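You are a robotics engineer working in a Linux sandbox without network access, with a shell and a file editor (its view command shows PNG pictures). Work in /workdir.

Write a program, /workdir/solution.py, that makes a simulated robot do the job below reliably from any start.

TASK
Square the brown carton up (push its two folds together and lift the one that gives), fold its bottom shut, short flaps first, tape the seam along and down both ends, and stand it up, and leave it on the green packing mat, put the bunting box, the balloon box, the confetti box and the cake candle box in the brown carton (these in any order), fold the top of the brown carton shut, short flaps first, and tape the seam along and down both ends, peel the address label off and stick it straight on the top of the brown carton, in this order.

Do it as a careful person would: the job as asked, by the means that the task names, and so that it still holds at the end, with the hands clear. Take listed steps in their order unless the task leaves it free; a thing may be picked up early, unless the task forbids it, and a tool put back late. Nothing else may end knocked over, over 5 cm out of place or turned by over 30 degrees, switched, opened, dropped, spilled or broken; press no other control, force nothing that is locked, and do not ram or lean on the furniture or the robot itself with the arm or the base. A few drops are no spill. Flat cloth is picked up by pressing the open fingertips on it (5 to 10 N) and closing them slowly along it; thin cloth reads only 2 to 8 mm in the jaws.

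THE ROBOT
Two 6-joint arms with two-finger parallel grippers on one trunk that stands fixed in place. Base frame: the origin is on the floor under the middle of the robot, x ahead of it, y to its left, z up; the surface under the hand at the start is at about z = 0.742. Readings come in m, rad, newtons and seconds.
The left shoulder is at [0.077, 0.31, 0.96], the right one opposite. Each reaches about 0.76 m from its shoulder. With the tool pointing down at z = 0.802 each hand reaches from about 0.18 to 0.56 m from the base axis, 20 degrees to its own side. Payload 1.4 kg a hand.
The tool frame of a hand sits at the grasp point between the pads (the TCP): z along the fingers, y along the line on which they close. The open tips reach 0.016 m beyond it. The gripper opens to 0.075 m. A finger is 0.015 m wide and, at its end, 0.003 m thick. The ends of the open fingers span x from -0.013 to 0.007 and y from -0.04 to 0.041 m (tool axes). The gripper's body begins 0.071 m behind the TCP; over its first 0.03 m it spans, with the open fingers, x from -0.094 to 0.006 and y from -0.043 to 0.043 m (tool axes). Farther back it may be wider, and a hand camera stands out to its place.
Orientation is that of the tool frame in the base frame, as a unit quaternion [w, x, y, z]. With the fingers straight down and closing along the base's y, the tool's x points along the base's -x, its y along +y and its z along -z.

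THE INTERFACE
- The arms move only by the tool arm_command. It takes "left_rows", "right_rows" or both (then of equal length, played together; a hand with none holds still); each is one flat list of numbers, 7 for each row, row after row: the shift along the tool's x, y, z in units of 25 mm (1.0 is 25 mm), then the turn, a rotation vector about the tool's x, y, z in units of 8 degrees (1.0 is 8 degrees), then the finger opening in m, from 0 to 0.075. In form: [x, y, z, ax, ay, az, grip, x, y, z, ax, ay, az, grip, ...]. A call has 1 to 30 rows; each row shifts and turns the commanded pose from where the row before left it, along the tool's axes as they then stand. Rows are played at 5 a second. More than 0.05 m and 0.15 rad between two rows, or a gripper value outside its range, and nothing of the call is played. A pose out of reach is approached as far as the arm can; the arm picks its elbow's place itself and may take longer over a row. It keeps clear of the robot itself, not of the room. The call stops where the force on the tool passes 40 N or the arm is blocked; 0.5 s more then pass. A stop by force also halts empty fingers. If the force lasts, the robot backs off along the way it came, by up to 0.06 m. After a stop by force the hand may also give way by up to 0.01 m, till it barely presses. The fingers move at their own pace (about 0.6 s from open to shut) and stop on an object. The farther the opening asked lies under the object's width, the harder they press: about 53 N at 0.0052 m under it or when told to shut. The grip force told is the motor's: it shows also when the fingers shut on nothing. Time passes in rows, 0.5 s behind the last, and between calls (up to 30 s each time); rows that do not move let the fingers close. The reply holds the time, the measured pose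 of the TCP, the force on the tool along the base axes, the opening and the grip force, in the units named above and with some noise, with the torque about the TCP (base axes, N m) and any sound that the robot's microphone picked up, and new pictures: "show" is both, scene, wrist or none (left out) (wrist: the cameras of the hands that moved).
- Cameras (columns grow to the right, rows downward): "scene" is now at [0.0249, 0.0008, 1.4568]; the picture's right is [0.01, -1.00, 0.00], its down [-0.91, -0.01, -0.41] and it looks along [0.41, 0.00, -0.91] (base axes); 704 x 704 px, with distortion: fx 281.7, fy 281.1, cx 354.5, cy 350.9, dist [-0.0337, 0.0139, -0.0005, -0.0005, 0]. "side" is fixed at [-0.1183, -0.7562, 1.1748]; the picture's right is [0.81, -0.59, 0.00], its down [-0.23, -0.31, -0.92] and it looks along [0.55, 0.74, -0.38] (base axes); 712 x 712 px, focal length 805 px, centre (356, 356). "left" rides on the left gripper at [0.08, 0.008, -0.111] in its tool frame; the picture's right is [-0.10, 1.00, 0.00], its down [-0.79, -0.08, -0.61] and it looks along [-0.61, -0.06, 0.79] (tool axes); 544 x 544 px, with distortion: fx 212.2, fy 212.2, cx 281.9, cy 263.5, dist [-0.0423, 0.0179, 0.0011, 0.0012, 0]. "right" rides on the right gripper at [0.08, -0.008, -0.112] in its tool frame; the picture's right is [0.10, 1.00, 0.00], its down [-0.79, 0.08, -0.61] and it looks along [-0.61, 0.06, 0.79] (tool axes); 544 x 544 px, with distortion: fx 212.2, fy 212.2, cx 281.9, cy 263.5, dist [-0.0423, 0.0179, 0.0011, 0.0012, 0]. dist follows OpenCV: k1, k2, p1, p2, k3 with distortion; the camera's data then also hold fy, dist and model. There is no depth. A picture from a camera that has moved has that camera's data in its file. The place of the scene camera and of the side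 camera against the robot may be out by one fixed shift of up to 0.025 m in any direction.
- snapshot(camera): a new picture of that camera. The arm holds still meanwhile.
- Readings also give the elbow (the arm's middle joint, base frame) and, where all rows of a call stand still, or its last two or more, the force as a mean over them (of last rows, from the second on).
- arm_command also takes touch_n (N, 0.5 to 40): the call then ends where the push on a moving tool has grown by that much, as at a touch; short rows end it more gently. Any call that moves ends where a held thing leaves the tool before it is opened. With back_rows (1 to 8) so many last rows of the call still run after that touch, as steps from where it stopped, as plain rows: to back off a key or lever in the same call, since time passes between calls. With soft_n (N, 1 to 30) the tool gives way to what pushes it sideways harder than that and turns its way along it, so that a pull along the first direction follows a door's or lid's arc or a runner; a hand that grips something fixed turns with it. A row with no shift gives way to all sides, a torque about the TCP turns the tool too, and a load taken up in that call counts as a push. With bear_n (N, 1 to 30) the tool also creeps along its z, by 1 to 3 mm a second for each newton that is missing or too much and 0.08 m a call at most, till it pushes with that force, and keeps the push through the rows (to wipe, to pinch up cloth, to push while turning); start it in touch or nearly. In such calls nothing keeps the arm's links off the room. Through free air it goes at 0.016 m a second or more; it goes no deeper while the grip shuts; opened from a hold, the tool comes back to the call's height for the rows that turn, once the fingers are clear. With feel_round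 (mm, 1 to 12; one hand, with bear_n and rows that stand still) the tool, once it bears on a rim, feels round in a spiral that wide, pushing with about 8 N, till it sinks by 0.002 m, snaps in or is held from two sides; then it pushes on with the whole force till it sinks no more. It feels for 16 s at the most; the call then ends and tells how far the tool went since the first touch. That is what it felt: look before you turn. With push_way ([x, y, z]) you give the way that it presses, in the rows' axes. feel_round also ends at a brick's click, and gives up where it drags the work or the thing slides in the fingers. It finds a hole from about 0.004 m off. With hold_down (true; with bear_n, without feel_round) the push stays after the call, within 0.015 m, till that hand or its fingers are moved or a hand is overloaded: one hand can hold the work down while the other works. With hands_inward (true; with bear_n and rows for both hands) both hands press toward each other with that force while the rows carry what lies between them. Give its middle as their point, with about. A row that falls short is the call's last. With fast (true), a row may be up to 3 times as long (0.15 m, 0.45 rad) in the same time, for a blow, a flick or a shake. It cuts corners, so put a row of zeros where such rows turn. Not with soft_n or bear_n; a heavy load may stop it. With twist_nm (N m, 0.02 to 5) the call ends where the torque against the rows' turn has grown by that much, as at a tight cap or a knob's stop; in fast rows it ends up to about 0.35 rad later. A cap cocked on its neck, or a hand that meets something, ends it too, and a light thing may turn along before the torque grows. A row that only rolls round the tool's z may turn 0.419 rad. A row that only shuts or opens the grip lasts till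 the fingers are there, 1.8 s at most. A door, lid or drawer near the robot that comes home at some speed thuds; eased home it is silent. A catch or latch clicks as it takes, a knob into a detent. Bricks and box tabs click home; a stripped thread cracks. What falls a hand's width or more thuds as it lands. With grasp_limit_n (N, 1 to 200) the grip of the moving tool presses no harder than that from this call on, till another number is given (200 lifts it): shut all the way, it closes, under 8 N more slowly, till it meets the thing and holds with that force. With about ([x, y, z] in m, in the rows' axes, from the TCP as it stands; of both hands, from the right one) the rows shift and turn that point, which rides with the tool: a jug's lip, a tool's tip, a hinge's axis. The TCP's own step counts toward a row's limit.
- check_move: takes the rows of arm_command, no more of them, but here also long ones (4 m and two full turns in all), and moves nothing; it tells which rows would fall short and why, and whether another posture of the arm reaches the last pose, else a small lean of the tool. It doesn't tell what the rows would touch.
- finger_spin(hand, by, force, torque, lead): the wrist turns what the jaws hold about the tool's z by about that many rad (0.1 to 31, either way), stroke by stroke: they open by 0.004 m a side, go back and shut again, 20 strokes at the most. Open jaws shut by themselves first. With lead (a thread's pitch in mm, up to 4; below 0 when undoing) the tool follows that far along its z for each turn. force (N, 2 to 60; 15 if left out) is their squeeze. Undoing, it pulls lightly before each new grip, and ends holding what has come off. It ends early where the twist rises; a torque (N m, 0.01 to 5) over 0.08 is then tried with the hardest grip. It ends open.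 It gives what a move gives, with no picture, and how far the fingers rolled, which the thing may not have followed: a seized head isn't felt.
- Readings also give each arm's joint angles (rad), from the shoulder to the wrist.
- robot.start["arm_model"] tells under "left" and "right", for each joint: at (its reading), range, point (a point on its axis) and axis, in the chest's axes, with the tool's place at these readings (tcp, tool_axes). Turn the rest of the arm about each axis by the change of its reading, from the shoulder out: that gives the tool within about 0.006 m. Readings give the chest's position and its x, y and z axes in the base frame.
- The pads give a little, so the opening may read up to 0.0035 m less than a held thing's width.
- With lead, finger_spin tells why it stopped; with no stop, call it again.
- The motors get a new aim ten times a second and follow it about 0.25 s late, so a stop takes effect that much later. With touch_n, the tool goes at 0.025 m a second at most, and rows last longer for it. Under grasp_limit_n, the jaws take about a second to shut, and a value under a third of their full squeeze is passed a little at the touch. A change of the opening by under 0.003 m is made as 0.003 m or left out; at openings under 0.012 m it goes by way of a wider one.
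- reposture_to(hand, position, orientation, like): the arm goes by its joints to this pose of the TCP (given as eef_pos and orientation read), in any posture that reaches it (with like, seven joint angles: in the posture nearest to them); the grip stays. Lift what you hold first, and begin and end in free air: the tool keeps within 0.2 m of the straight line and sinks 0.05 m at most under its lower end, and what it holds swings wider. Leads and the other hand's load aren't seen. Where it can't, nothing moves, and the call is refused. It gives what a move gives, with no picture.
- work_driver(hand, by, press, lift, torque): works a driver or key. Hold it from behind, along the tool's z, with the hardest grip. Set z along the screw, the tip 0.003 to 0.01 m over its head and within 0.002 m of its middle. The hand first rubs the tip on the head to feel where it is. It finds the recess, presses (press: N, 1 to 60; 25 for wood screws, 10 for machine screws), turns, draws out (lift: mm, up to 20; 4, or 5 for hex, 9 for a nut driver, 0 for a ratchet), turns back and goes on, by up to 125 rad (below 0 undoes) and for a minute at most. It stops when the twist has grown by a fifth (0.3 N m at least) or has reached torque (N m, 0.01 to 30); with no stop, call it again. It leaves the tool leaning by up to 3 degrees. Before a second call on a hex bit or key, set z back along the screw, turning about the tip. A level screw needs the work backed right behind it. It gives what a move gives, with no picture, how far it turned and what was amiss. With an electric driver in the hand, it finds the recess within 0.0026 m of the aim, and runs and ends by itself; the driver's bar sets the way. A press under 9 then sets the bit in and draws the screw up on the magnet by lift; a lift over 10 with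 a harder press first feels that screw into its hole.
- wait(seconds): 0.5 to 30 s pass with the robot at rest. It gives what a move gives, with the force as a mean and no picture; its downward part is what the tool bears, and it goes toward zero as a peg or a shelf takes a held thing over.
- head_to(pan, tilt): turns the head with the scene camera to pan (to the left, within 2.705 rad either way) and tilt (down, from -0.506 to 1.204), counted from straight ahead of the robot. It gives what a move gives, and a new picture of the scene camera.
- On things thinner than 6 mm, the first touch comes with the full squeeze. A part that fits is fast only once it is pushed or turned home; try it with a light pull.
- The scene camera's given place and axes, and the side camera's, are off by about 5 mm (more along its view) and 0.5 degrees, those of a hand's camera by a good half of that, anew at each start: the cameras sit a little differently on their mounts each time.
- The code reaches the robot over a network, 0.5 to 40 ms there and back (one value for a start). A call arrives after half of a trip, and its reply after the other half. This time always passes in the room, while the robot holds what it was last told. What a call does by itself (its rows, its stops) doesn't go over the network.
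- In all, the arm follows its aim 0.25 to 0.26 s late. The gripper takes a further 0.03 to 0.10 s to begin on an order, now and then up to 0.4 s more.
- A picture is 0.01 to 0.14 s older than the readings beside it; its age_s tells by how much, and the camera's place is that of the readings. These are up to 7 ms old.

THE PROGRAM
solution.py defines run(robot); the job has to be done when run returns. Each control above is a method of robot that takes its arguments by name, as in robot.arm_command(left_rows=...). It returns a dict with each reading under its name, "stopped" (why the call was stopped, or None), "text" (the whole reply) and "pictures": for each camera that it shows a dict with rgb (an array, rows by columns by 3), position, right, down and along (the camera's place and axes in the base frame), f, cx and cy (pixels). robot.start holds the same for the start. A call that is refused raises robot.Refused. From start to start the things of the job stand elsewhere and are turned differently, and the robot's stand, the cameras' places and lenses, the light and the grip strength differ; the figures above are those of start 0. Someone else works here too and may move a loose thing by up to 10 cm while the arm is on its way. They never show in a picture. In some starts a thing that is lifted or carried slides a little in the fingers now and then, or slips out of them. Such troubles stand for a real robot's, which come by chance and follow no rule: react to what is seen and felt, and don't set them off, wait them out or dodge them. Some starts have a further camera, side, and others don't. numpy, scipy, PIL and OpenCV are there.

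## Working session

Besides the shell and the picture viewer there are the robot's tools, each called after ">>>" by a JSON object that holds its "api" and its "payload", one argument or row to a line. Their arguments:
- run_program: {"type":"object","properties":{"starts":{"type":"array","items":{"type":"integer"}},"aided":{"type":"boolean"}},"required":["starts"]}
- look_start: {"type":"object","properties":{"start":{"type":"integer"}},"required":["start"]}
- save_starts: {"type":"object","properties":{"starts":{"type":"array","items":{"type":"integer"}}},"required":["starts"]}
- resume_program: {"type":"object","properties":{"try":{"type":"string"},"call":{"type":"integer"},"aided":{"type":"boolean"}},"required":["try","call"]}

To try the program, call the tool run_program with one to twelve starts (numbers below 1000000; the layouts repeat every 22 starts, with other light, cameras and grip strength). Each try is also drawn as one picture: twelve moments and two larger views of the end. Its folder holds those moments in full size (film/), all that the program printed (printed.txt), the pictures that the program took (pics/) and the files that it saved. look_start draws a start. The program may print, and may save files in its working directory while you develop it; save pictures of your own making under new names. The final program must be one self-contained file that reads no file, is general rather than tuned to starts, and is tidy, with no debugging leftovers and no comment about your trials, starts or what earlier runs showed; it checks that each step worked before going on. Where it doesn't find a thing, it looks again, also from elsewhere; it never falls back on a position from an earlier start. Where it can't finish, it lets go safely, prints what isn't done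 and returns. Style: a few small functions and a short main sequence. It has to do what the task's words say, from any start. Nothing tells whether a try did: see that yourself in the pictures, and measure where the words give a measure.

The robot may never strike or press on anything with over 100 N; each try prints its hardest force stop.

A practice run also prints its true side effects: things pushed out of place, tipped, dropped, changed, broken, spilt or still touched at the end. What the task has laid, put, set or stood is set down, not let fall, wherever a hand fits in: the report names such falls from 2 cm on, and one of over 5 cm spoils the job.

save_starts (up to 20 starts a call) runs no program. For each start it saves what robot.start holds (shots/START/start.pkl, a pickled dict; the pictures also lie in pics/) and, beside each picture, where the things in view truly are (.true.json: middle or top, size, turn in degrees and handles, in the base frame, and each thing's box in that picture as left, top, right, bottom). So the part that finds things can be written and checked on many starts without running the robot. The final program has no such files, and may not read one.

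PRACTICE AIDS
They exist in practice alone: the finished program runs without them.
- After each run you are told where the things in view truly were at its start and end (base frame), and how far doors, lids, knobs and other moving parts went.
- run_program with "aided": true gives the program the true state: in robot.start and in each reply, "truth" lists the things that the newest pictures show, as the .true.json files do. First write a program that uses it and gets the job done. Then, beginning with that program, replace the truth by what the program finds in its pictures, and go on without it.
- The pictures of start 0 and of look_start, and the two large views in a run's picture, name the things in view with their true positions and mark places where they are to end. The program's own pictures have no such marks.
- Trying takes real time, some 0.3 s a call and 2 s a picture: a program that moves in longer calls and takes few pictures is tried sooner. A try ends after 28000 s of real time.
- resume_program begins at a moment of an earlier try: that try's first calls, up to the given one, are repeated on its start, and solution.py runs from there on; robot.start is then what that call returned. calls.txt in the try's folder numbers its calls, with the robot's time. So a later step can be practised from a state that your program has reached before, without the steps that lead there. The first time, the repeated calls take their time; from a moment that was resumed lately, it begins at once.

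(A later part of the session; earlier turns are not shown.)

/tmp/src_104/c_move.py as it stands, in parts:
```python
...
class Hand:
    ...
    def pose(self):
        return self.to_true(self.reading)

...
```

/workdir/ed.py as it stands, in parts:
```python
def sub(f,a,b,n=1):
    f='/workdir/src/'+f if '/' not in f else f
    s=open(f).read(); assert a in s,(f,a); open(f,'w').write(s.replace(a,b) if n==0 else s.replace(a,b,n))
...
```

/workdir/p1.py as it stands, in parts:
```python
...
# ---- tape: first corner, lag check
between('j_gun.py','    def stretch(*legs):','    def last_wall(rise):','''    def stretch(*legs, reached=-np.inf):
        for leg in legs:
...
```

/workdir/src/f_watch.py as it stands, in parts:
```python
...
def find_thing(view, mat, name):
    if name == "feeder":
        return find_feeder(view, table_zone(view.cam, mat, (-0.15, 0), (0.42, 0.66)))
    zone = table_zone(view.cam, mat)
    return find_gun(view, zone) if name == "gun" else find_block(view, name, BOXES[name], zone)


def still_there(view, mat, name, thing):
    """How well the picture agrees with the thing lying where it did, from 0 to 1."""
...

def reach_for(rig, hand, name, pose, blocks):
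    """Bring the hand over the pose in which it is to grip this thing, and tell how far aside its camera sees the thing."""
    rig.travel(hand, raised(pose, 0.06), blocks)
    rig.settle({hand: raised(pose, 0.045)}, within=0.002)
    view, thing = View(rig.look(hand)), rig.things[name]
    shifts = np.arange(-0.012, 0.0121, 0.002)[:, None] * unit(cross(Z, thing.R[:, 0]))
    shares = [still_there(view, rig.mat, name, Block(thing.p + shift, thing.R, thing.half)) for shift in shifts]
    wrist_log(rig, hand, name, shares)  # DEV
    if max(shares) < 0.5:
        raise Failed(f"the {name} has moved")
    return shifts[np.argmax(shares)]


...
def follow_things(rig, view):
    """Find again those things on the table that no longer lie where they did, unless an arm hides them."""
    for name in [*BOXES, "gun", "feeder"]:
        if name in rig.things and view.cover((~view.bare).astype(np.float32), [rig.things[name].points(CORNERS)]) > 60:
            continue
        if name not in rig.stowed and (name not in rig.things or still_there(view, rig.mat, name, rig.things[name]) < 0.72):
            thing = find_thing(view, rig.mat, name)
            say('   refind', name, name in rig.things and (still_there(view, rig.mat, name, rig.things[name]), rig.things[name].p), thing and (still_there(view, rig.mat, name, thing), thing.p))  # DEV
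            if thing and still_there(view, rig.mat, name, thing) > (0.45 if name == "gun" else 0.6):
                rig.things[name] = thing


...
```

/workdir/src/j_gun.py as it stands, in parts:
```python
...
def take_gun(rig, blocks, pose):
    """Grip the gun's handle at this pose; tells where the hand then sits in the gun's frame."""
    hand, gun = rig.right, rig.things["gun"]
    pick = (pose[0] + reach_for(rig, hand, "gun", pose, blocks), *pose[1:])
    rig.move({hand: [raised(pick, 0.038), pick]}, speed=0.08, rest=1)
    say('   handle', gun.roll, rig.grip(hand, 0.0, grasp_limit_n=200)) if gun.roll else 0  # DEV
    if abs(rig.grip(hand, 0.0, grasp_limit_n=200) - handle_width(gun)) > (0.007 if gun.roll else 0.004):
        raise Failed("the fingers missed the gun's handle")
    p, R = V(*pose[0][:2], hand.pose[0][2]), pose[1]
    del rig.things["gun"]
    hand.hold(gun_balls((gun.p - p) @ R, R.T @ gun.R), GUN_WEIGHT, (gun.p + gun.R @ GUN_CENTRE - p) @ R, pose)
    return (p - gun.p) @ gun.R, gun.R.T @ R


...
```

View /tmp/m.png

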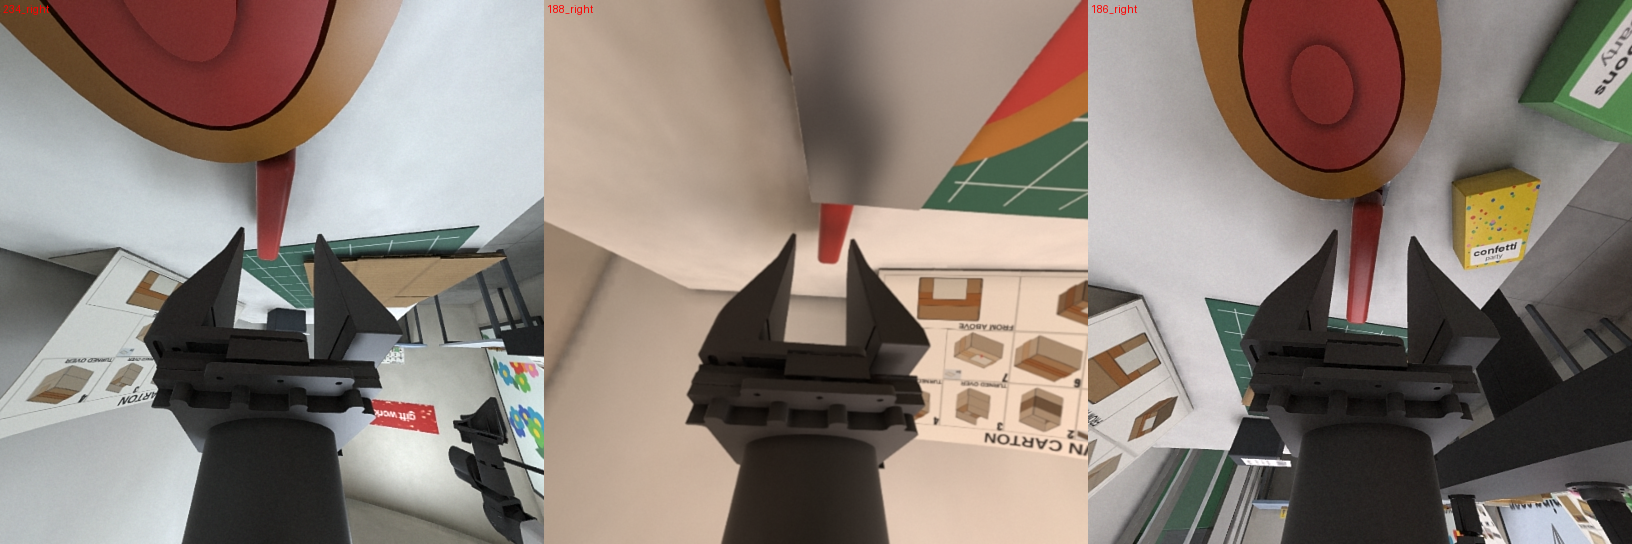

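```bash
cd /workdir && python3 - <<'E'
from ed import sub
sub('f_watch.py','def reach_for(rig, hand, name, pose, blocks):','def reach_for(rig, hand, name, pose, blocks, least=0.5):')
sub('f_watch.py','    if max(shares) < 0.5:\n','    if max(shares) < least:\n')
sub('j_gun.py','''    pick = (pose[0] + reach_for(rig, hand, "gun", pose, blocks), *pose[1:])
''','''    least, trust = (0.12, 0.5) if gun.roll else (0.45, 1)  # a gun that has rolled over shows less plainly
    pick = (pose[0] + trust * reach_for(rig, hand, "gun", pose, blocks, least), *pose[1:])
''')
sub('f_watch.py','''        if name not in rig.stowed and (name not in rig.things or still_there(view, rig.mat, name, rig.things[name]) < 0.72):
            thing = find_thing(view, rig.mat, name)
''','''        share = still_there(view, rig.mat, name, rig.things[name]) if name in rig.things else 0
        if name not in rig.stowed and share < 0.72:
            thing, least = find_thing(view, rig.mat, name), np.clip(share + 0.15, 0.33, 0.45) if name == "gun" else 0.6
''')
sub('f_watch.py','''            if thing and still_there(view, rig.mat, name, thing) > (0.45 if name == "gun" else 0.6):''','''            if thing and still_there(view, rig.mat, name, thing) > least:''')
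E
cp -r src /tmp/src_107; cat clean.sh; (time timeout 500 python3 k18.py 2>&1 | tail -n 30)
```

```text
#!/bin/bash
cd /workdir; cat src/[a-y]_*.py | grep -v '# DEV$' > solution.py; python3 -m py_compile solution.py
    result = (True, func(*args, **kwds))
                    ~~~~^^^^^^^^^^^^^^^
  File "/workdir/k18.py", line 14, in one
    while (e:=st(rig,c)) is not None:
              ~~^^^^^^^
  File "/workdir/src/m_job.py", line 161, in <lambda>
    "closing and taping its bottom": (lambda rig, carton: close(rig, carton, BOTTOM), 34),
                                                          ~~~~~^^^^^^^^^^^^^^^^^^^^^
  File "/workdir/src/m_job.py", line 90, in close
    return move_gun(rig, carton, gun_rest(rig))
  File "/workdir/src/j_gun.py", line 123, in move_gun
    return carry_gun(rig, carton, *poses)
  File "/workdir/src/j_gun.py", line 107, in carry_gun
    take_gun(rig, blocks, pick)
    ~~~~~~~~^^^^^^^^^^^^^^^^^^^
  File "/workdir/src/j_gun.py", line 47, in take_gun
    pick = (pose[0] + trust * reach_for(rig, hand, "gun", pose, blocks, least), *pose[1:])
                              ~~~~~~~~~^^^^^^^^^^^^^^^^^^^^^^^^^^^^^^^^^^^^^^^
TypeError: <lambda>() takes 5 positional arguments but 6 were given
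"""

The above exception was the direct cause of the following exception:

Traceback (most recent call last):
  File "/workdir/k18.py", line 24, in <module>
    for r in p.imap(one,[int(a) for a in sys.argv[1:] if a[0]!='-'] or range(22)): print(r,flush=True)
             ~~~~~~^^^^^^^^^^^^^^^^^^^^^^^^^^^^^^^^^^^^^^^^^^^^^^^^^^^^^^^^^^^^^^
TypeError: <lambda>() takes 5 positional arguments but 6 were given
real	0m1.656s
user	0m2.526s
sys	0m0.155s
```

```bash
cd /workdir && grep -n "reach_for" *.py | grep -v solution | cut -c1-200
```

```text
k18.py:4:LAY=pickle.load(open('LAY.pkl','rb')); lib.head_view=lambda r:0; lib.shows_tape=lambda *a:True; lib.shows_label=lambda v,l:(l.p[2]>0.83)==lib.LAB[0]; lib.LAB=[0]; _pe=lib.peel; lib.peel=lambd
k31.py:4:LAY=pickle.load(open('LAY.pkl','rb')); lib.confirm=lambda *a:0; lib.check_grip=lambda *a:0; lib.reach_for=lambda rig,h,n,p,b:(rig.travel(h,raised(p,0.06),b),np.zeros(3))[1]
k45.py:4:LAY=pickle.load(open('LAY.pkl','rb')); lib.reach_for=lambda rig,h,n,p,b:(rig.travel(h,raised(p,0.06),b),np.zeros(3))[1]
```

```bash
cd /workdir && sed -i 's/lib.reach_for=lambda rig,h,n,p,b:/lib.reach_for=lambda rig,h,n,p,b,*_:/' k18.py k31.py k45.py && (time timeout 500 python3 k18.py 2>&1 | tail -n 30 | cut -c1-160); ./clean.sh; python3 /tmp/unused.py; awk 'length>140' solution.py | wc -l; wc -l solution.py
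```

```text
0 [ 0.435 -0.05 ] 5s 2; 5; 6; 2; 5; 5; 1; 1
1 [0.485 0.   ] 5s 3; 5; 6; 2; 5; 5; 1; 1
2 [0.485 0.   ] 4s 2; 5; 6; 2; 5; 5; 1; 1
3 [0.435 0.1  ] 5s 2; 5; 6; 2; 5; 5; 1; 1
4 [0.585 0.1  ] 7s 4; 5; 6; 2; 5; 5; 1; 1
5 [0.435 0.   ] 5s 2; 5; 6; 2; 5; 5; 1; 1
6 [ 0.485 -0.05 ] 4s 3; 5; 6; 2; 5; 5; 1; 1
7 [0.435 0.05 ] 5s 2; 5; 6; 2; 5; 5; 1; 1
8 [0.535 0.05 ] 5s 3; 5; 6; 2; 5; 5; 1; 1
9 [ 0.535 -0.05 ] 5s 2; 5; 6; 2; 5; 5; 1; 1
10 [ 0.535 -0.05 ] 4s 3; 5; 6; 2; 5; 5; 1; 1
11 [0.535 0.05 ] 5s 1; 5; 6; 2; 5; 5; 1; 1
12 [0.485 0.1  ] 5s 3; 5; 6; 2; 5; 5; 1; 1
13 [0.485 0.1  ] 5s 3; 5; 6; 2; 5; 5; 1; 1
14 [0.485 0.05 ] 7s 2; 5; 6; 2; 5; 5; 1; 1
15 [0.485 0.05 ] 5s 4; 5; 6; 2; 5; 5; 1; 1
16 [ 0.485 -0.1  ] 5s 3; 5; 6; 2; 5; 5; 1; 1
17 [0.485 0.1  ] 5s 3; 5; 6; 2; 5; 5; 1; 1
18 [0.435 0.   ] 4s 1; 6; 6; 2; 5; 5; 1; 1
19 [ 0.435 -0.05 ] 4s 2; 5; 6; 2; 5; 5; 1; 1
20 [0.485 0.   ] 4s 1; 5; 6; 2; 5; 5; 1; 1
21 [0.485 0.05 ] 5s 2; 5; 6; 2; 5; 5; 1; 1
unused ['run']
dups []
undefined set()
attrs stored never read set()
longest lines [138, 138, 138, 138, 138, 138, 138, 138, 139, 139, 140, 140] over 140: 0
long functions [(26, 'spread'), (26, 'stow'), (26, 'stroke'), (27, 'play'), (28, 'stick'), (29, 'fold_left'), (30, 'squeeze'), (32, 'fit_to_mat'), (34, 'fold_walls'), (36, 'raise_flap')]
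no docstring ['carry_gun', 'run']
0
2354 solution.py
real	0m53.991s
user	1m44.512s
sys	0m0.281s
```

>>> {"api": "run_program", "payload": {
  "starts": [71,72,73,74,75,76,77,78,79,80,81,82]
}}

```text
start 71: the program ran to its end; ended at 1553 s after 622 calls; force stops 0; side effects: none; picture: runs/107_start71/film.png
truly, at the start (base frame, m): brown carton middle [0.453, 0.031, 0.744], turned -68.0 degrees; green packing mat top [0.435, 0.0, 0.742], turned -90.0 degrees; bunting box middle [0.342, 0.328, 0.755], turned 148.0 degrees; brown carton inside top [0.411, 0.015, 0.82], turned -68.0 degrees; balloon box middle [0.311, -0.254, 0.759], turned -169.0 degrees; confetti box middle [0.35, -0.379, 0.757], turned -53.0 degrees; cake candle box middle [0.639, 0.142, 0.751], turned -88.0 degrees; address label middle [0.649, 0.306, 0.816], turned -86.0 degrees; brown carton back bottom flap middle [0.426, -0.141, 0.753], turned to 0.0 degrees (shut 90.0, open 0.0); brown carton left bottom flap middle [0.363, 0.028, 0.75], turned to 0.0 degrees (shut 90.0, open 0.0); brown carton left wall middle [0.442, 0.059, 0.75], turned to 2.0 degrees (shut 90.0, open 0.0); brown carton front bottom flap middle [0.37, -0.002, 0.744], turned to 0.0 degrees (shut 90.0, open 0.0); brown carton back wall middle [0.508, -0.108, 0.753], turned to 178.0 degrees (shut 90.0, open 0.0); brown carton left top flap middle [0.521, 0.09, 0.75], turned to 0.0 degrees (shut 90.0, open 0.0); brown carton front top flap middle [0.535, 0.064, 0.744], turned to 0.0 degrees (shut 90.0, open 0.0); brown carton back top flap middle [0.591, -0.075, 0.753], turned to 0.0 degrees (shut 90.0, open 0.0)
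truly, at the end (base frame, m): brown carton middle [0.548, -0.027, 0.794], turned -75.0 degrees; green packing mat top [0.435, 0.0, 0.742], turned -90.0 degrees; bunting box middle [0.461, -0.102, 0.764], turned 17.0 degrees; brown carton inside top [0.474, -0.047, 0.75], turned -75.0 degrees; balloon box middle [0.501, 0.018, 0.767], turned 15.0 degrees; cake candle box middle [0.528, -0.09, 0.76], turned -162.0 degrees; address label middle [0.449, -0.062, 0.847], turned -164.0 degrees
truly, parts that move: brown carton back bottom flap turns from 90 (shut) to 0 (open) degrees: 0 at the start, -68.3 to 90.3 on the way, 90 at the end; brown carton left bottom flap turns from 90 (shut) to 0 (open) degrees: 0 at the start, 0 to 133.5 on the way, 89.7 at the end; brown carton left wall turns from 90 (shut) to 0 (open) degrees: 2 at the start, 2 to 135 on the way, 87.4 at the end; brown carton front bottom flap turns from 90 (shut) to 0 (open) degrees: 0 at the start, -1.5 to 90.3 on the way, 90 at the end; brown carton back wall turns from 90 (shut) to 0 (open) degrees: 178 at the start, 45 to 178 on the way, 92.6 at the end; brown carton left top flap turns from 90 (shut) to 0 (open) degrees: 0 at the start, -0.1 to 132.5 on the way, 90 at the end; brown carton front top flap turns from 90 (shut) to 0 (open) degrees: 0 at the start, -39.2 to 90.3 on the way, 90.2 at the end; brown carton back top flap turns from 90 (shut) to 0 (open) degrees: 0 at the start, -32.2 to 90.3 on the way, 90.3 at the end
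a move was stopped: looking again
a move was stopped: looking again
a move was stopped: looking again

start 72: the program ran to its end; ended at 1414 s after 562 calls; force stops 0; side effects: none; picture: runs/107_start72/film.png
truly, at the start (base frame, m): brown carton middle [0.409, -0.059, 0.744], turned -82.0 degrees; green packing mat top [0.485, -0.05, 0.742], turned -90.0 degrees; bunting box middle [0.441, 0.351, 0.755], turned -131.0 degrees; brown carton inside top [0.365, -0.065, 0.82], turned -82.0 degrees; balloon box middle [0.422, -0.376, 0.758], turned -89.0 degrees; confetti box middle [0.402, -0.509, 0.757], turned 64.0 degrees; cake candle box middle [0.455, 0.225, 0.751], turned 33.0 degrees; address label middle [0.56, 0.289, 0.816], turned -100.0 degrees; brown carton back bottom flap middle [0.341, -0.219, 0.753], turned to 0.0 degrees (shut 90.0, open 0.0); brown carton front bottom flap middle [0.321, -0.07, 0.744], turned to 0.0 degrees (shut 90.0, open 0.0); brown carton left bottom flap middle [0.321, -0.04, 0.75], turned to 0.0 degrees (shut 90.0, open 0.0); brown carton back wall middle [0.429, -0.207, 0.753], turned to 178.0 degrees (shut 90.0, open 0.0); brown carton left wall middle [0.405, -0.029, 0.75], turned to 2.0 degrees (shut 90.0, open 0.0); brown carton back top flap middle [0.517, -0.196, 0.753], turned to 0.0 degrees (shut 90.0, open 0.0); brown carton front top flap middle [0.497, -0.047, 0.744], turned to 0.0 degrees (shut 90.0, open 0.0); brown carton left top flap middle [0.489, -0.018, 0.75], turned to 0.0 degrees (shut 90.0, open 0.0)
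truly, at the end (base frame, m): brown carton middle [0.535, -0.031, 0.794], turned -75.0 degrees; green packing mat top [0.485, -0.05, 0.742], turned -90.0 degrees; bunting box middle [0.446, -0.105, 0.764], turned -164.0 degrees; brown carton inside top [0.461, -0.051, 0.75], turned -75.0 degrees; balloon box middle [0.486, 0.006, 0.767], turned 15.0 degrees; confetti box middle [0.417, 0.003, 0.767], turned -165.0 degrees; cake candle box middle [0.509, -0.096, 0.76], turned 17.0 degrees; address label middle [0.427, -0.062, 0.847], turned -166.0 degrees
truly, parts that move: brown carton back bottom flap turns from 90 (shut) to 0 (open) degrees: 0 at the start, -73.3 to 90.3 on the way, 90 at the end; brown carton front bottom flap turns from 90 (shut) to 0 (open) degrees: 0 at the start, -1.9 to 90.3 on the way, 90 at the end; brown carton left bottom flap turns from 90 (shut) to 0 (open) degrees: 0 at the start, 0 to 132.4 on the way, 89.7 at the end; brown carton back wall turns from 90 (shut) to 0 (open) degrees: 178 at the start, 45 to 178 on the way, 92.6 at the end; brown carton left wall turns from 90 (shut) to 0 (open) degrees: 2 at the start, 2 to 87.7 on the way, 87.4 at the end; brown carton back top flap turns from 90 (shut) to 0 (open) degrees: 0 at the start, -32.6 to 90.4 on the way, 90.3 at the end; brown carton front top flap turns from 90 (shut) to 0 (open) degrees: 0 at the start, -38.2 to 90.3 on the way, 90.2 at the end; brown carton left top flap turns from 90 (shut) to 0 (open) degrees: 0 at the start, -0.2 to 128.5 on the way, 90 at the end
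the confetti box has moved: looking again
there is no room to put the confetti box in: looking again

start 73: the program ran to its end; ended at 1280 s after 540 calls; force stops 0; side effects: none; picture: runs/107_start73/film.png
truly, at the start (base frame, m): brown carton middle [0.454, 0.11, 0.744], turned -88.0 degrees; green packing mat top [0.435, 0.05, 0.742], turned -90.0 degrees; bunting box middle [0.458, 0.515, 0.755], turned 44.0 degrees; brown carton inside top [0.41, 0.109, 0.82], turned -88.0 degrees; balloon box middle [0.323, -0.36, 0.758], turned -169.0 degrees; confetti box middle [0.325, -0.263, 0.757], turned -109.0 degrees; cake candle box middle [0.379, 0.318, 0.751], turned 25.0 degrees; address label middle [0.562, 0.345, 0.816], turned -98.0 degrees; brown carton back bottom flap middle [0.37, -0.042, 0.753], turned to 0.0 degrees (shut 90.0, open 0.0); brown carton left bottom flap middle [0.369, 0.138, 0.75], turned to 0.0 degrees (shut 90.0, open 0.0); brown carton front bottom flap middle [0.366, 0.107, 0.744], turned to 0.0 degrees (shut 90.0, open 0.0); brown carton left wall middle [0.454, 0.14, 0.75], turned to 2.0 degrees (shut 90.0, open 0.0); brown carton back wall middle [0.459, -0.04, 0.753], turned to 178.0 degrees (shut 90.0, open 0.0); brown carton left top flap middle [0.539, 0.142, 0.75], turned to 0.0 degrees (shut 90.0, open 0.0); label feeder middle [0.588, 0.341, 0.777], turned -98.0 degrees; brown carton front top flap middle [0.543, 0.112, 0.744], turned to 0.0 degrees (shut 90.0, open 0.0)
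truly, at the end (base frame, m): brown carton middle [0.53, -0.026, 0.794], turned -75.0 degrees; green packing mat top [0.435, 0.05, 0.742], turned -90.0 degrees; bunting box middle [0.441, -0.101, 0.764], turned 16.0 degrees; brown carton inside top [0.456, -0.045, 0.75], turned -75.0 degrees; balloon box middle [0.484, 0.014, 0.767], turned 14.0 degrees; confetti box middle [0.417, 0.004, 0.767], turned 14.0 degrees; cake candle box middle [0.507, -0.088, 0.76], turned 15.0 degrees; address label middle [0.427, -0.059, 0.847], turned -164.0 degrees
truly, parts that move: brown carton back bottom flap turns from 90 (shut) to 0 (open) degrees: 0 at the start, -69 to 90.3 on the way, 90 at the end; brown carton left bottom flap turns from 90 (shut) to 0 (open) degrees: 0 at the start, 0 to 130.9 on the way, 89.7 at the end; brown carton front bottom flap turns from 90 (shut) to 0 (open) degrees: 0 at the start, -1.5 to 90.3 on the way, 90 at the end; brown carton left wall turns from 90 (shut) to 0 (open) degrees: 2 at the start, 2 to 87.6 on the way, 87.4 at the end; brown carton back wall turns from 90 (shut) to 0 (open) degrees: 178 at the start, 45 to 178 on the way, 92.6 at the end; brown carton left top flap turns from 90 (shut) to 0 (open) degrees: 0 at the start, -0.1 to 128.3 on the way, 90 at the end; brown carton front top flap turns from 90 (shut) to 0 (open) degrees: 0 at the start, -40.8 to 90.3 on the way, 90.2 at the end; brown carton back top flap turns from 90 (shut) to 0 (open) degrees: 0 at the start, -32.5 to 90.4 on the way, 90.3 at the end
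the balloon box has moved: looking again

start 74: the program ran to its end; ended at 1396 s after 572 calls; force stops 0; side effects: none; picture: runs/107_start74/film.png
truly, at the start (base frame, m): brown carton middle [0.535, 0.115, 0.744], turned -100.0 degrees; green packing mat top [0.535, 0.05, 0.742], turned -90.0 degrees; bunting box middle [0.459, 0.423, 0.755], turned -176.0 degrees; brown carton inside top [0.491, 0.122, 0.82], turned -100.0 degrees; balloon box middle [0.443, -0.241, 0.758], turned 26.0 degrees; confetti box middle [0.45, -0.38, 0.757], turned -59.0 degrees; cake candle box middle [0.439, 0.291, 0.752], turned -171.0 degrees; address label middle [0.675, 0.383, 0.816], turned -88.0 degrees; brown carton back bottom flap middle [0.422, -0.018, 0.753], turned to 0.0 degrees (shut 90.0, open 0.0); brown carton right bottom flap middle [0.42, -0.048, 0.746], turned to -0.0 degrees (shut 90.0, open 0.0); brown carton back wall middle [0.509, -0.033, 0.753], turned to 178.0 degrees (shut 90.0, open 0.0); brown carton front bottom flap middle [0.447, 0.13, 0.744], turned to 0.0 degrees (shut 90.0, open 0.0); brown carton left bottom flap middle [0.456, 0.159, 0.75], turned to 0.0 degrees (shut 90.0, open 0.0); brown carton back top flap middle [0.597, -0.048, 0.753], turned to 0.0 degrees (shut 90.0, open 0.0); brown carton left wall middle [0.54, 0.144, 0.75], turned to 2.0 degrees (shut 90.0, open 0.0)
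truly, at the end (base frame, m): brown carton middle [0.557, -0.022, 0.794], turned -76.0 degrees; green packing mat top [0.535, 0.05, 0.742], turned -90.0 degrees; bunting box middle [0.47, -0.093, 0.764], turned 14.0 degrees; brown carton inside top [0.483, -0.04, 0.75], turned -76.0 degrees; balloon box middle [0.514, 0.019, 0.767], turned -167.0 degrees; confetti box middle [0.449, 0.009, 0.767], turned 13.0 degrees; cake candle box middle [0.536, -0.08, 0.76], turned -163.0 degrees; address label middle [0.453, -0.054, 0.847], turned -167.0 degrees
truly, parts that move: brown carton back bottom flap turns from 90 (shut) to 0 (open) degrees: 0 at the start, -67 to 90.3 on the way, 90 at the end; brown carton right bottom flap turns from 90 (shut) to 0 (open) degrees: -0 at the start, -0 to 128.3 on the way, 89.8 at the end; brown carton back wall turns from 90 (shut) to 0 (open) degrees: 178 at the start, 45 to 178 on the way, 92.6 at the end; brown carton front bottom flap turns from 90 (shut) to 0 (open) degrees: 0 at the start, -0.1 to 90.3 on the way, 90 at the end; brown carton left bottom flap turns from 90 (shut) to 0 (open) degrees: 0 at the start, 0 to 131.8 on the way, 89.7 at the end; brown carton back top flap turns from 90 (shut) to 0 (open) degrees: 0 at the start, -32.7 to 90.3 on the way, 90.3 at the end; brown carton left wall turns from 90 (shut) to 0 (open) degrees: 2 at the start, 2 to 88.6 on the way, 87.4 at the end; brown carton left top flap turns from 90 (shut) to 0 (open) degrees: 0 at the start, -0.1 to 131.5 on the way, 90 at the end
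a move fell short: looking again

start 75: the program ran to its end; ended at 1355 s after 585 calls; force stops 0; side effects: none; picture: runs/107_start75/film.png
truly, at the start (base frame, m): brown carton middle [0.505, -0.025, 0.744], turned -100.0 degrees; green packing mat top [0.535, -0.05, 0.742], turned -90.0 degrees; bunting box middle [0.541, 0.251, 0.755], turned 103.0 degrees; brown carton inside top [0.461, -0.017, 0.82], turned -100.0 degrees; balloon box middle [0.417, -0.338, 0.758], turned 93.0 degrees; confetti box middle [0.39, -0.473, 0.757], turned 26.0 degrees; cake candle box middle [0.4, 0.273, 0.751], turned 84.0 degrees; address label middle [0.675, 0.291, 0.816], turned -63.0 degrees; brown carton back bottom flap middle [0.39, -0.156, 0.753], turned to 0.0 degrees (shut 90.0, open 0.0); brown carton back wall middle [0.478, -0.172, 0.753], turned to 178.0 degrees (shut 90.0, open 0.0); brown carton front bottom flap middle [0.417, -0.009, 0.744], turned to 0.0 degrees (shut 90.0, open 0.0); brown carton left bottom flap middle [0.427, 0.02, 0.75], turned to 0.0 degrees (shut 90.0, open 0.0); brown carton left wall middle [0.51, 0.005, 0.75], turned to 2.0 degrees (shut 90.0, open 0.0); brown carton back top flap middle [0.565, -0.188, 0.753], turned to 0.0 degrees (shut 90.0, open 0.0); brown carton front top flap middle [0.592, -0.041, 0.744], turned to 0.0 degrees (shut 90.0, open 0.0); brown carton left top flap middle [0.594, -0.01, 0.75], turned to 0.0 degrees (shut 90.0, open 0.0)
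truly, at the end (base frame, m): brown carton middle [0.557, -0.031, 0.794], turned -76.0 degrees; green packing mat top [0.535, -0.05, 0.742], turned -90.0 degrees; bunting box middle [0.469, -0.106, 0.764], turned -164.0 degrees; brown carton inside top [0.482, -0.049, 0.75], turned -76.0 degrees; balloon box middle [0.513, 0.01, 0.767], turned -166.0 degrees; confetti box middle [0.451, -0.005, 0.767], turned -169.0 degrees; cake candle box middle [0.536, -0.093, 0.76], turned 18.0 degrees; address label middle [0.454, -0.064, 0.847], turned -169.0 degrees
truly, parts that move: brown carton back bottom flap turns from 90 (shut) to 0 (open) degrees: 0 at the start, -68.3 to 90.3 on the way, 90 at the end; brown carton back wall turns from 90 (shut) to 0 (open) degrees: 178 at the start, 45 to 178 on the way, 92.6 at the end; brown carton front bottom flap turns from 90 (shut) to 0 (open) degrees: 0 at the start, -1.4 to 90.3 on the way, 90 at the end; brown carton left bottom flap turns from 90 (shut) to 0 (open) degrees: 0 at the start, 0 to 135.2 on the way, 89.7 at the end; brown carton left wall turns from 90 (shut) to 0 (open) degrees: 2 at the start, 2 to 88.4 on the way, 87.4 at the end; brown carton back top flap turns from 90 (shut) to 0 (open) degrees: 0 at the start, -32.3 to 90.3 on the way, 90.3 at the end; brown carton front top flap turns from 90 (shut) to 0 (open) degrees: 0 at the start, -42.5 to 90.3 on the way, 90.2 at the end; brown carton left top flap turns from 90 (shut) to 0 (open) degrees: 0 at the start, -0.1 to 133.8 on the way, 90 at the end
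a move fell short: looking again

start 76: the program ran to its end; ended at 1389 s after 575 calls; force stops 0; side effects: none; picture: runs/107_start76/film.png
truly, at the start (base frame, m): brown carton middle [0.518, 0.038, 0.744], turned -82.0 degrees; green packing mat top [0.535, -0.05, 0.742], turned -90.0 degrees; bunting box middle [0.46, 0.352, 0.755], turned 47.0 degrees; brown carton inside top [0.474, 0.032, 0.82], turned -82.0 degrees; balloon box middle [0.463, -0.307, 0.758], turned 100.0 degrees; confetti box middle [0.439, -0.454, 0.757], turned -80.0 degrees; cake candle box middle [0.507, 0.235, 0.751], turned -103.0 degrees; address label middle [0.737, 0.248, 0.816], turned -54.0 degrees; brown carton back bottom flap middle [0.452, -0.123, 0.753], turned to 0.0 degrees (shut 90.0, open 0.0); brown carton right bottom flap middle [0.46, -0.152, 0.746], turned to -0.0 degrees (shut 90.0, open 0.0); brown carton front bottom flap middle [0.43, 0.025, 0.744], turned to 0.0 degrees (shut 90.0, open 0.0); brown carton left bottom flap middle [0.429, 0.056, 0.75], turned to 0.0 degrees (shut 90.0, open 0.0); brown carton back wall middle [0.54, -0.11, 0.753], turned to 178.0 degrees (shut 90.0, open 0.0); brown carton left wall middle [0.513, 0.068, 0.75], turned to 2.0 degrees (shut 90.0, open 0.0); brown carton back top flap middle [0.628, -0.097, 0.753], turned to 0.0 degrees (shut 90.0, open 0.0); brown carton front top flap middle [0.606, 0.051, 0.744], turned to 0.0 degrees (shut 90.0, open 0.0)
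truly, at the end (base frame, m): brown carton middle [0.557, -0.029, 0.794], turned -75.0 degrees; green packing mat top [0.535, -0.05, 0.742], turned -90.0 degrees; bunting box middle [0.47, -0.103, 0.764], turned 17.0 degrees; brown carton inside top [0.483, -0.049, 0.75], turned -75.0 degrees; balloon box middle [0.512, 0.017, 0.767], turned -166.0 degrees; confetti box middle [0.451, -0.001, 0.767], turned 14.0 degrees; cake candle box middle [0.537, -0.093, 0.76], turned -160.0 degrees; address label middle [0.452, -0.063, 0.847], turned -164.0 degrees
truly, parts that move: brown carton back bottom flap turns from 90 (shut) to 0 (open) degrees: 0 at the start, -69.2 to 90.3 on the way, 90 at the end; brown carton right bottom flap turns from 90 (shut) to 0 (open) degrees: -0 at the start, -0 to 125.2 on the way, 89.7 at the end; brown carton front bottom flap turns from 90 (shut) to 0 (open) degrees: 0 at the start, -2.4 to 90.3 on the way, 90 at the end; brown carton left bottom flap turns from 90 (shut) to 0 (open) degrees: 0 at the start, -3.5 to 133.3 on the way, 89.7 at the end; brown carton back wall turns from 90 (shut) to 0 (open) degrees: 178 at the start, 45 to 178 on the way, 92.6 at the end; brown carton left wall turns from 90 (shut) to 0 (open) degrees: 2 at the start, 2 to 92.2 on the way, 87.4 at the end; brown carton back top flap turns from 90 (shut) to 0 (open) degrees: 0 at the start, -32.1 to 90.3 on the way, 90.3 at the end; brown carton front top flap turns from 90 (shut) to 0 (open) degrees: 0 at the start, -38.5 to 90.3 on the way, 90.2 at the end
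the fingers missed the flap: looking again

start 77: the program ran to its end; ended at 1429 s after 571 calls; force stops 0; side effects: none; picture: runs/107_start77/film.png
truly, at the start (base frame, m): brown carton middle [0.481, 0.112, 0.744], turned -99.0 degrees; green packing mat top [0.535, 0.05, 0.742], turned -90.0 degrees; bunting box middle [0.558, 0.518, 0.755], turned -88.0 degrees; brown carton inside top [0.437, 0.119, 0.82], turned -99.0 degrees; balloon box middle [0.423, -0.209, 0.759], turned 173.0 degrees; confetti box middle [0.411, -0.391, 0.757], turned -158.0 degrees; cake candle box middle [0.513, 0.377, 0.751], turned 56.0 degrees; address label middle [0.673, 0.378, 0.816], turned -122.0 degrees; brown carton right bottom flap middle [0.37, -0.053, 0.746], turned to -0.0 degrees (shut 90.0, open 0.0); brown carton back bottom flap middle [0.371, -0.023, 0.753], turned to 0.0 degrees (shut 90.0, open 0.0); brown carton back wall middle [0.459, -0.036, 0.753], turned to 178.0 degrees (shut 90.0, open 0.0); brown carton back top flap middle [0.547, -0.049, 0.753], turned to 0.0 degrees (shut 90.0, open 0.0); brown carton front bottom flap middle [0.393, 0.126, 0.744], turned to 0.0 degrees (shut 90.0, open 0.0); brown carton left bottom flap middle [0.402, 0.155, 0.75], turned to 0.0 degrees (shut 90.0, open 0.0); brown carton left wall middle [0.486, 0.142, 0.75], turned to 2.0 degrees (shut 90.0, open 0.0); brown carton front top flap middle [0.569, 0.099, 0.744], turned to 0.0 degrees (shut 90.0, open 0.0)
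truly, at the end (base frame, m): brown carton middle [0.559, -0.023, 0.794], turned -75.0 degrees; green packing mat top [0.535, 0.05, 0.742], turned -90.0 degrees; bunting box middle [0.472, -0.096, 0.764], turned -165.0 degrees; brown carton inside top [0.485, -0.044, 0.75], turned -75.0 degrees; balloon box middle [0.514, 0.015, 0.767], turned -169.0 degrees; cake candle box middle [0.541, -0.088, 0.76], turned 17.0 degrees; address label middle [0.458, -0.06, 0.847], turned -162.0 degrees
truly, parts that move: brown carton right bottom flap turns from 90 (shut) to 0 (open) degrees: -0 at the start, -0 to 125 on the way, 89.7 at the end; brown carton back bottom flap turns from 90 (shut) to 0 (open) degrees: 0 at the start, -69.3 to 90.3 on the way, 90 at the end; brown carton back wall turns from 90 (shut) to 0 (open) degrees: 178 at the start, 45 to 178 on the way, 92.6 at the end; brown carton back top flap turns from 90 (shut) to 0 (open) degrees: 0 at the start, -33.2 to 90.3 on the way, 90.3 at the end; brown carton front bottom flap turns from 90 (shut) to 0 (open) degrees: 0 at the start, -1.5 to 90.3 on the way, 90 at the end; brown carton left bottom flap turns from 90 (shut) to 0 (open) degrees: 0 at the start, 0 to 133.4 on the way, 89.7 at the end; brown carton left wall turns from 90 (shut) to 0 (open) degrees: 2 at the start, 2 to 88.1 on the way, 87.4 at the end; brown carton front top flap turns from 90 (shut) to 0 (open) degrees: 0 at the start, -38.3 to 90.3 on the way, 90.2 at the end
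the fingers missed the flap: looking again
the fingers missed the flap: looking again
the fingers missed the flap: looking again
the fingers missed the flap: looking again
the fingers missed the flap: looking again
the fingers missed the flap: looking again

start 78: the program ran to its end; ended at 1139 s after 484 calls; force stops 0; side effects: none; picture: runs/107_start78/film.png
truly, at the start (base frame, m): brown carton middle [0.529, 0.132, 0.744], turned -104.0 degrees; green packing mat top [0.485, 0.1, 0.742], turned -90.0 degrees; bunting box middle [0.491, 0.475, 0.755], turned 9.0 degrees; brown carton inside top [0.485, 0.143, 0.82], turned -104.0 degrees; balloon box middle [0.378, -0.156, 0.758], turned -94.0 degrees; confetti box middle [0.353, -0.267, 0.757], turned 5.0 degrees; cake candle box middle [0.363, 0.473, 0.751], turned -39.0 degrees; address label middle [0.596, 0.434, 0.816], turned -94.0 degrees; brown carton back bottom flap middle [0.406, 0.008, 0.753], turned to 0.0 degrees (shut 90.0, open 0.0); brown carton right bottom flap middle [0.403, -0.022, 0.746], turned to -0.0 degrees (shut 90.0, open 0.0); brown carton back wall middle [0.492, -0.013, 0.753], turned to 178.0 degrees (shut 90.0, open 0.0); brown carton front bottom flap middle [0.442, 0.154, 0.744], turned to 0.0 degrees (shut 90.0, open 0.0); brown carton left bottom flap middle [0.453, 0.182, 0.75], turned to 0.0 degrees (shut 90.0, open 0.0); brown carton back top flap middle [0.579, -0.034, 0.753], turned to 0.0 degrees (shut 90.0, open 0.0); brown carton left wall middle [0.536, 0.162, 0.75], turned to 2.0 degrees (shut 90.0, open 0.0); brown carton front top flap middle [0.615, 0.111, 0.744], turned to 0.0 degrees (shut 90.0, open 0.0)
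truly, at the end (base frame, m): brown carton middle [0.527, -0.002, 0.794], turned -90.0 degrees; green packing mat top [0.485, 0.1, 0.742], turned -90.0 degrees; bunting box middle [0.472, 0.524, 0.755], turned 1.0 degrees; brown carton inside top [0.45, -0.003, 0.75], turned -90.0 degrees; balloon box middle [0.368, -0.401, 0.758], turned -90.0 degrees; confetti box middle [0.352, -0.3, 0.757], turned 89.0 degrees; cake candle box middle [0.363, 0.473, 0.751], turned -39.0 degrees; address label middle [0.596, 0.434, 0.816], turned -94.0 degrees; red tape gun middle [0.486, -0.431, 0.769], turned -85.0 degrees
truly, parts that move: brown carton back bottom flap turns from 90 (shut) to 0 (open) degrees: 0 at the start, -67.4 to 90.3 on the way, 90.2 at the end; brown carton right bottom flap turns from 90 (shut) to 0 (open) degrees: -0 at the start, -0 to 131.7 on the way, 89.9 at the end; brown carton back wall turns from 90 (shut) to 0 (open) degrees: 178 at the start, 45 to 178 on the way, 92.6 at the end; brown carton front bottom flap turns from 90 (shut) to 0 (open) degrees: 0 at the start, -0.7 to 90.3 on the way, 90.2 at the end; brown carton left bottom flap turns from 90 (shut) to 0 (open) degrees: 0 at the start, 0 to 132 on the way, 89.9 at the end; brown carton back top flap turns from 90 (shut) to 0 (open) degrees: 0 at the start, 0 to 4.5 on the way, 0 at the end; brown carton left wall turns from 90 (shut) to 0 (open) degrees: 2 at the start, 2 to 88 on the way, 87.4 at the end; brown carton front top flap turns from 90 (shut) to 0 (open) degrees: 0 at the start, -16.3 to 3.5 on the way, -2.5 at the end
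a move was stopped: looking again
the fingers missed the flap: looking again
the fingers missed the flap: looking again
the fingers missed the flap: looking again
the fingers missed the flap: looking again
the fingers missed the flap: looking again
the fingers missed the flap: looking again
the fingers missed the flap: looking again
the fingers missed the flap: looking again
the fingers missed the flap: looking again
the fingers missed the flap: looking again
the fingers missed the flap: looking again
the fingers missed the flap: looking again
the fingers missed the flap: looking again
the fingers missed the flap: looking again
the fingers missed the flap: looking again
the fingers missed the flap: looking again
the fingers missed the flap: looking again
the fingers missed the flap: looking again
the fingers missed the flap: looking again
the fingers missed the flap: looking again
Stopped, because too many tries. Not done: putting the boxes in; closing and taping its top; sticking the label on; putting the gun back.

start 79: the program ran to its end; ended at 1407 s after 567 calls; force stops 0; side effects: none; picture: runs/107_start79/film.png
truly, at the start (base frame, m): brown carton middle [0.51, 0.074, 0.744], turned -54.0 degrees; green packing mat top [0.485, 0.1, 0.742], turned -90.0 degrees; bunting box middle [0.336, 0.378, 0.755], turned -166.0 degrees; brown carton inside top [0.474, 0.048, 0.82], turned -54.0 degrees; balloon box middle [0.379, -0.191, 0.758], turned -129.0 degrees; confetti box middle [0.376, -0.373, 0.757], turned -128.0 degrees; cake candle box middle [0.437, 0.372, 0.751], turned 138.0 degrees; address label middle [0.551, 0.414, 0.816], turned -91.0 degrees; brown carton front bottom flap middle [0.438, 0.022, 0.744],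 turned to 0.0 degrees (shut 90.0, open 0.0); brown carton left bottom flap middle [0.423, 0.049, 0.75], turned to 0.0 degrees (shut 90.0, open 0.0); brown carton back bottom flap middle [0.525, -0.1, 0.753], turned to 0.0 degrees (shut 90.0, open 0.0); brown carton left wall middle [0.492, 0.098, 0.75], turned to 2.0 degrees (shut 90.0, open 0.0); brown carton back wall middle [0.597, -0.048, 0.753], turned to 178.0 degrees (shut 90.0, open 0.0); label feeder middle [0.577, 0.413, 0.777], turned -91.0 degrees; brown carton left top flap middle [0.561, 0.148, 0.75], turned to 0.0 degrees (shut 90.0, open 0.0); brown carton front top flap middle [0.582, 0.125, 0.744], turned to 0.0 degrees (shut 90.0, open 0.0)
truly, at the end (base frame, m): brown carton middle [0.542, 0.018, 0.794], turned -75.0 degrees; green packing mat top [0.485, 0.1, 0.742], turned -90.0 degrees; bunting box middle [0.453, -0.052, 0.764], turned -164.0 degrees; brown carton inside top [0.468, -0.002, 0.75], turned -75.0 degrees; balloon box middle [0.496, 0.061, 0.767], turned 16.0 degrees; confetti box middle [0.432, 0.043, 0.767], turned 17.0 degrees; cake candle box middle [0.521, -0.041, 0.76], turned 19.0 degrees; address label middle [0.436, -0.014, 0.847], turned -164.0 degrees; label feeder middle [0.577, 0.413, 0.777], turned -91.0 degrees
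truly, parts that move: brown carton front bottom flap turns from 90 (shut) to 0 (open) degrees: 0 at the start, -0.4 to 90.3 on the way, 90 at the end; brown carton left bottom flap turns from 90 (shut) to 0 (open) degrees: 0 at the start, 0 to 133 on the way, 89.7 at the end; brown carton back bottom flap turns from 90 (shut) to 0 (open) degrees: 0 at the start, -70.7 to 90.3 on the way, 90 at the end; brown carton left wall turns from 90 (shut) to 0 (open) degrees: 2 at the start, 2 to 135 on the way, 87.4 at the end; brown carton back wall turns from 90 (shut) to 0 (open) degrees: 178 at the start, 45 to 178 on the way, 92.6 at the end; brown carton left top flap turns from 90 (shut) to 0 (open) degrees: 0 at the start, -0.1 to 128.6 on the way, 89.9 at the end; brown carton front top flap turns from 90 (shut) to 0 (open) degrees: 0 at the start, -39.2 to 90.3 on the way, 90.2 at the end; brown carton back top flap turns from 90 (shut) to 0 (open) degrees: 0 at the start, -32.2 to 90.3 on the way, 90.3 at the end

start 80: the program ran to its end; ended at 1299 s after 518 calls; force stops 0; side effects: none; picture: runs/107_start80/film.png
truly, at the start (base frame, m): brown carton middle [0.466, 0.066, 0.744], turned -99.0 degrees; green packing mat top [0.485, 0.05, 0.742], turned -90.0 degrees; bunting box middle [0.396, 0.405, 0.755], turned -124.0 degrees; brown carton inside top [0.422, 0.073, 0.82], turned -99.0 degrees; balloon box middle [0.387, -0.247, 0.758], turned 121.0 degrees; confetti box middle [0.386, -0.353, 0.757], turned -24.0 degrees; cake candle box middle [0.561, 0.429, 0.751], turned -167.0 degrees; address label middle [0.704, 0.331, 0.816], turned -119.0 degrees; brown carton back bottom flap middle [0.354, -0.067, 0.753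], turned to 0.0 degrees (shut 90.0, open 0.0); brown carton right bottom flap middle [0.353, -0.098, 0.746], turned to -0.0 degrees (shut 90.0, open 0.0); brown carton back wall middle [0.442, -0.082, 0.753], turned to 178.0 degrees (shut 90.0, open 0.0); brown carton right wall middle [0.437, -0.112, 0.746], turned to 2.0 degrees (shut 90.0, open 0.0); brown carton front bottom flap middle [0.378, 0.081, 0.744], turned to 0.0 degrees (shut 90.0, open 0.0); brown carton left bottom flap middle [0.387, 0.11, 0.75], turned to 0.0 degrees (shut 90.0, open 0.0); brown carton back top flap middle [0.529, -0.096, 0.753], turned to 0.0 degrees (shut 90.0, open 0.0); brown carton right top flap middle [0.521, -0.125, 0.746], turned to -0.0 degrees (shut 90.0, open 0.0)
truly, at the end (base frame, m): green packing mat top [0.485, 0.05, 0.742], turned -90.0 degrees; bunting box middle [0.448, -0.096, 0.764], turned -165.0 degrees; brown carton inside top [0.463, -0.042, 0.75], turned -76.0 degrees; balloon box middle [0.493, 0.019, 0.767], turned -165.0 degrees; confetti box middle [0.428, 0.01, 0.767], turned 15.0 degrees; cake candle box middle [0.518, -0.092, 0.76], turned -163.0 degrees; address label middle [0.43, -0.053, 0.847], turned -165.0 degrees
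truly, parts that move: brown carton back bottom flap turns from 90 (shut) to 0 (open) degrees: 0 at the start, -70.1 to 90.3 on the way, 90 at the end; brown carton right bottom flap turns from 90 (shut) to 0 (open) degrees: -0 at the start, -0 to 124 on the way, 89.7 at the end; brown carton back wall turns from 90 (shut) to 0 (open) degrees: 178 at the start, 45 to 178 on the way, 92.6 at the end; brown carton right wall turns from 90 (shut) to 0 (open) degrees: 2 at the start, 2 to 135 on the way, 87.4 at the end; brown carton front bottom flap turns from 90 (shut) to 0 (open) degrees: 0 at the start, -1.8 to 90.3 on the way, 90 at the end; brown carton left bottom flap turns from 90 (shut) to 0 (open) degrees: 0 at the start, 0 to 133.3 on the way, 89.7 at the end; brown carton back top flap turns from 90 (shut) to 0 (open) degrees: 0 at the start, -32.4 to 90.4 on the way, 90.3 at the end; brown carton right top flap turns from 90 (shut) to 0 (open) degrees: -0 at the start, -0.5 to 125.1 on the way, 90 at the end

start 81: the program ran to its end; ended at 1544 s after 647 calls; force stops 1, the hardest at 40 N; side effects: none; picture: runs/107_start81/film.png
truly, at the start (base frame, m): brown carton middle [0.512, 0.117, 0.744], turned -122.0 degrees; green packing mat top [0.485, 0.05, 0.742], turned -90.0 degrees; bunting box middle [0.383, 0.353, 0.755], turned -53.0 degrees; brown carton inside top [0.474, 0.141, 0.82], turned -122.0 degrees; balloon box middle [0.394, -0.223, 0.758], turned -117.0 degrees; confetti box middle [0.405, -0.345, 0.757], turned 170.0 degrees; cake candle box middle [0.509, 0.333, 0.751], turned -150.0 degrees; address label middle [0.698, 0.319, 0.816], turned -67.0 degrees; brown carton right bottom flap middle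 [0.344, 0.01, 0.746], turned to -0.0 degrees (shut 90.0, open 0.0); brown carton back bottom flap middle [0.357, 0.038, 0.753], turned to 0.0 degrees (shut 90.0, open 0.0); brown carton right wall middle [0.416, -0.035, 0.746], turned to 2.0 degrees (shut 90.0, open 0.0); brown carton back wall middle [0.432, -0.01, 0.753], turned to 178.0 degrees (shut 90.0, open 0.0); brown carton left bottom flap middle [0.456, 0.188, 0.75], turned to 0.0 degrees (shut 90.0, open 0.0); brown carton front bottom flap middle [0.437, 0.164, 0.744], turned to 0.0 degrees (shut 90.0, open 0.0); brown carton back top flap middle [0.507, -0.057, 0.753], turned to 0.0 degrees (shut 90.0, open 0.0); brown carton left wall middle [0.528, 0.143, 0.75], turned to 2.0 degrees (shut 90.0, open 0.0)
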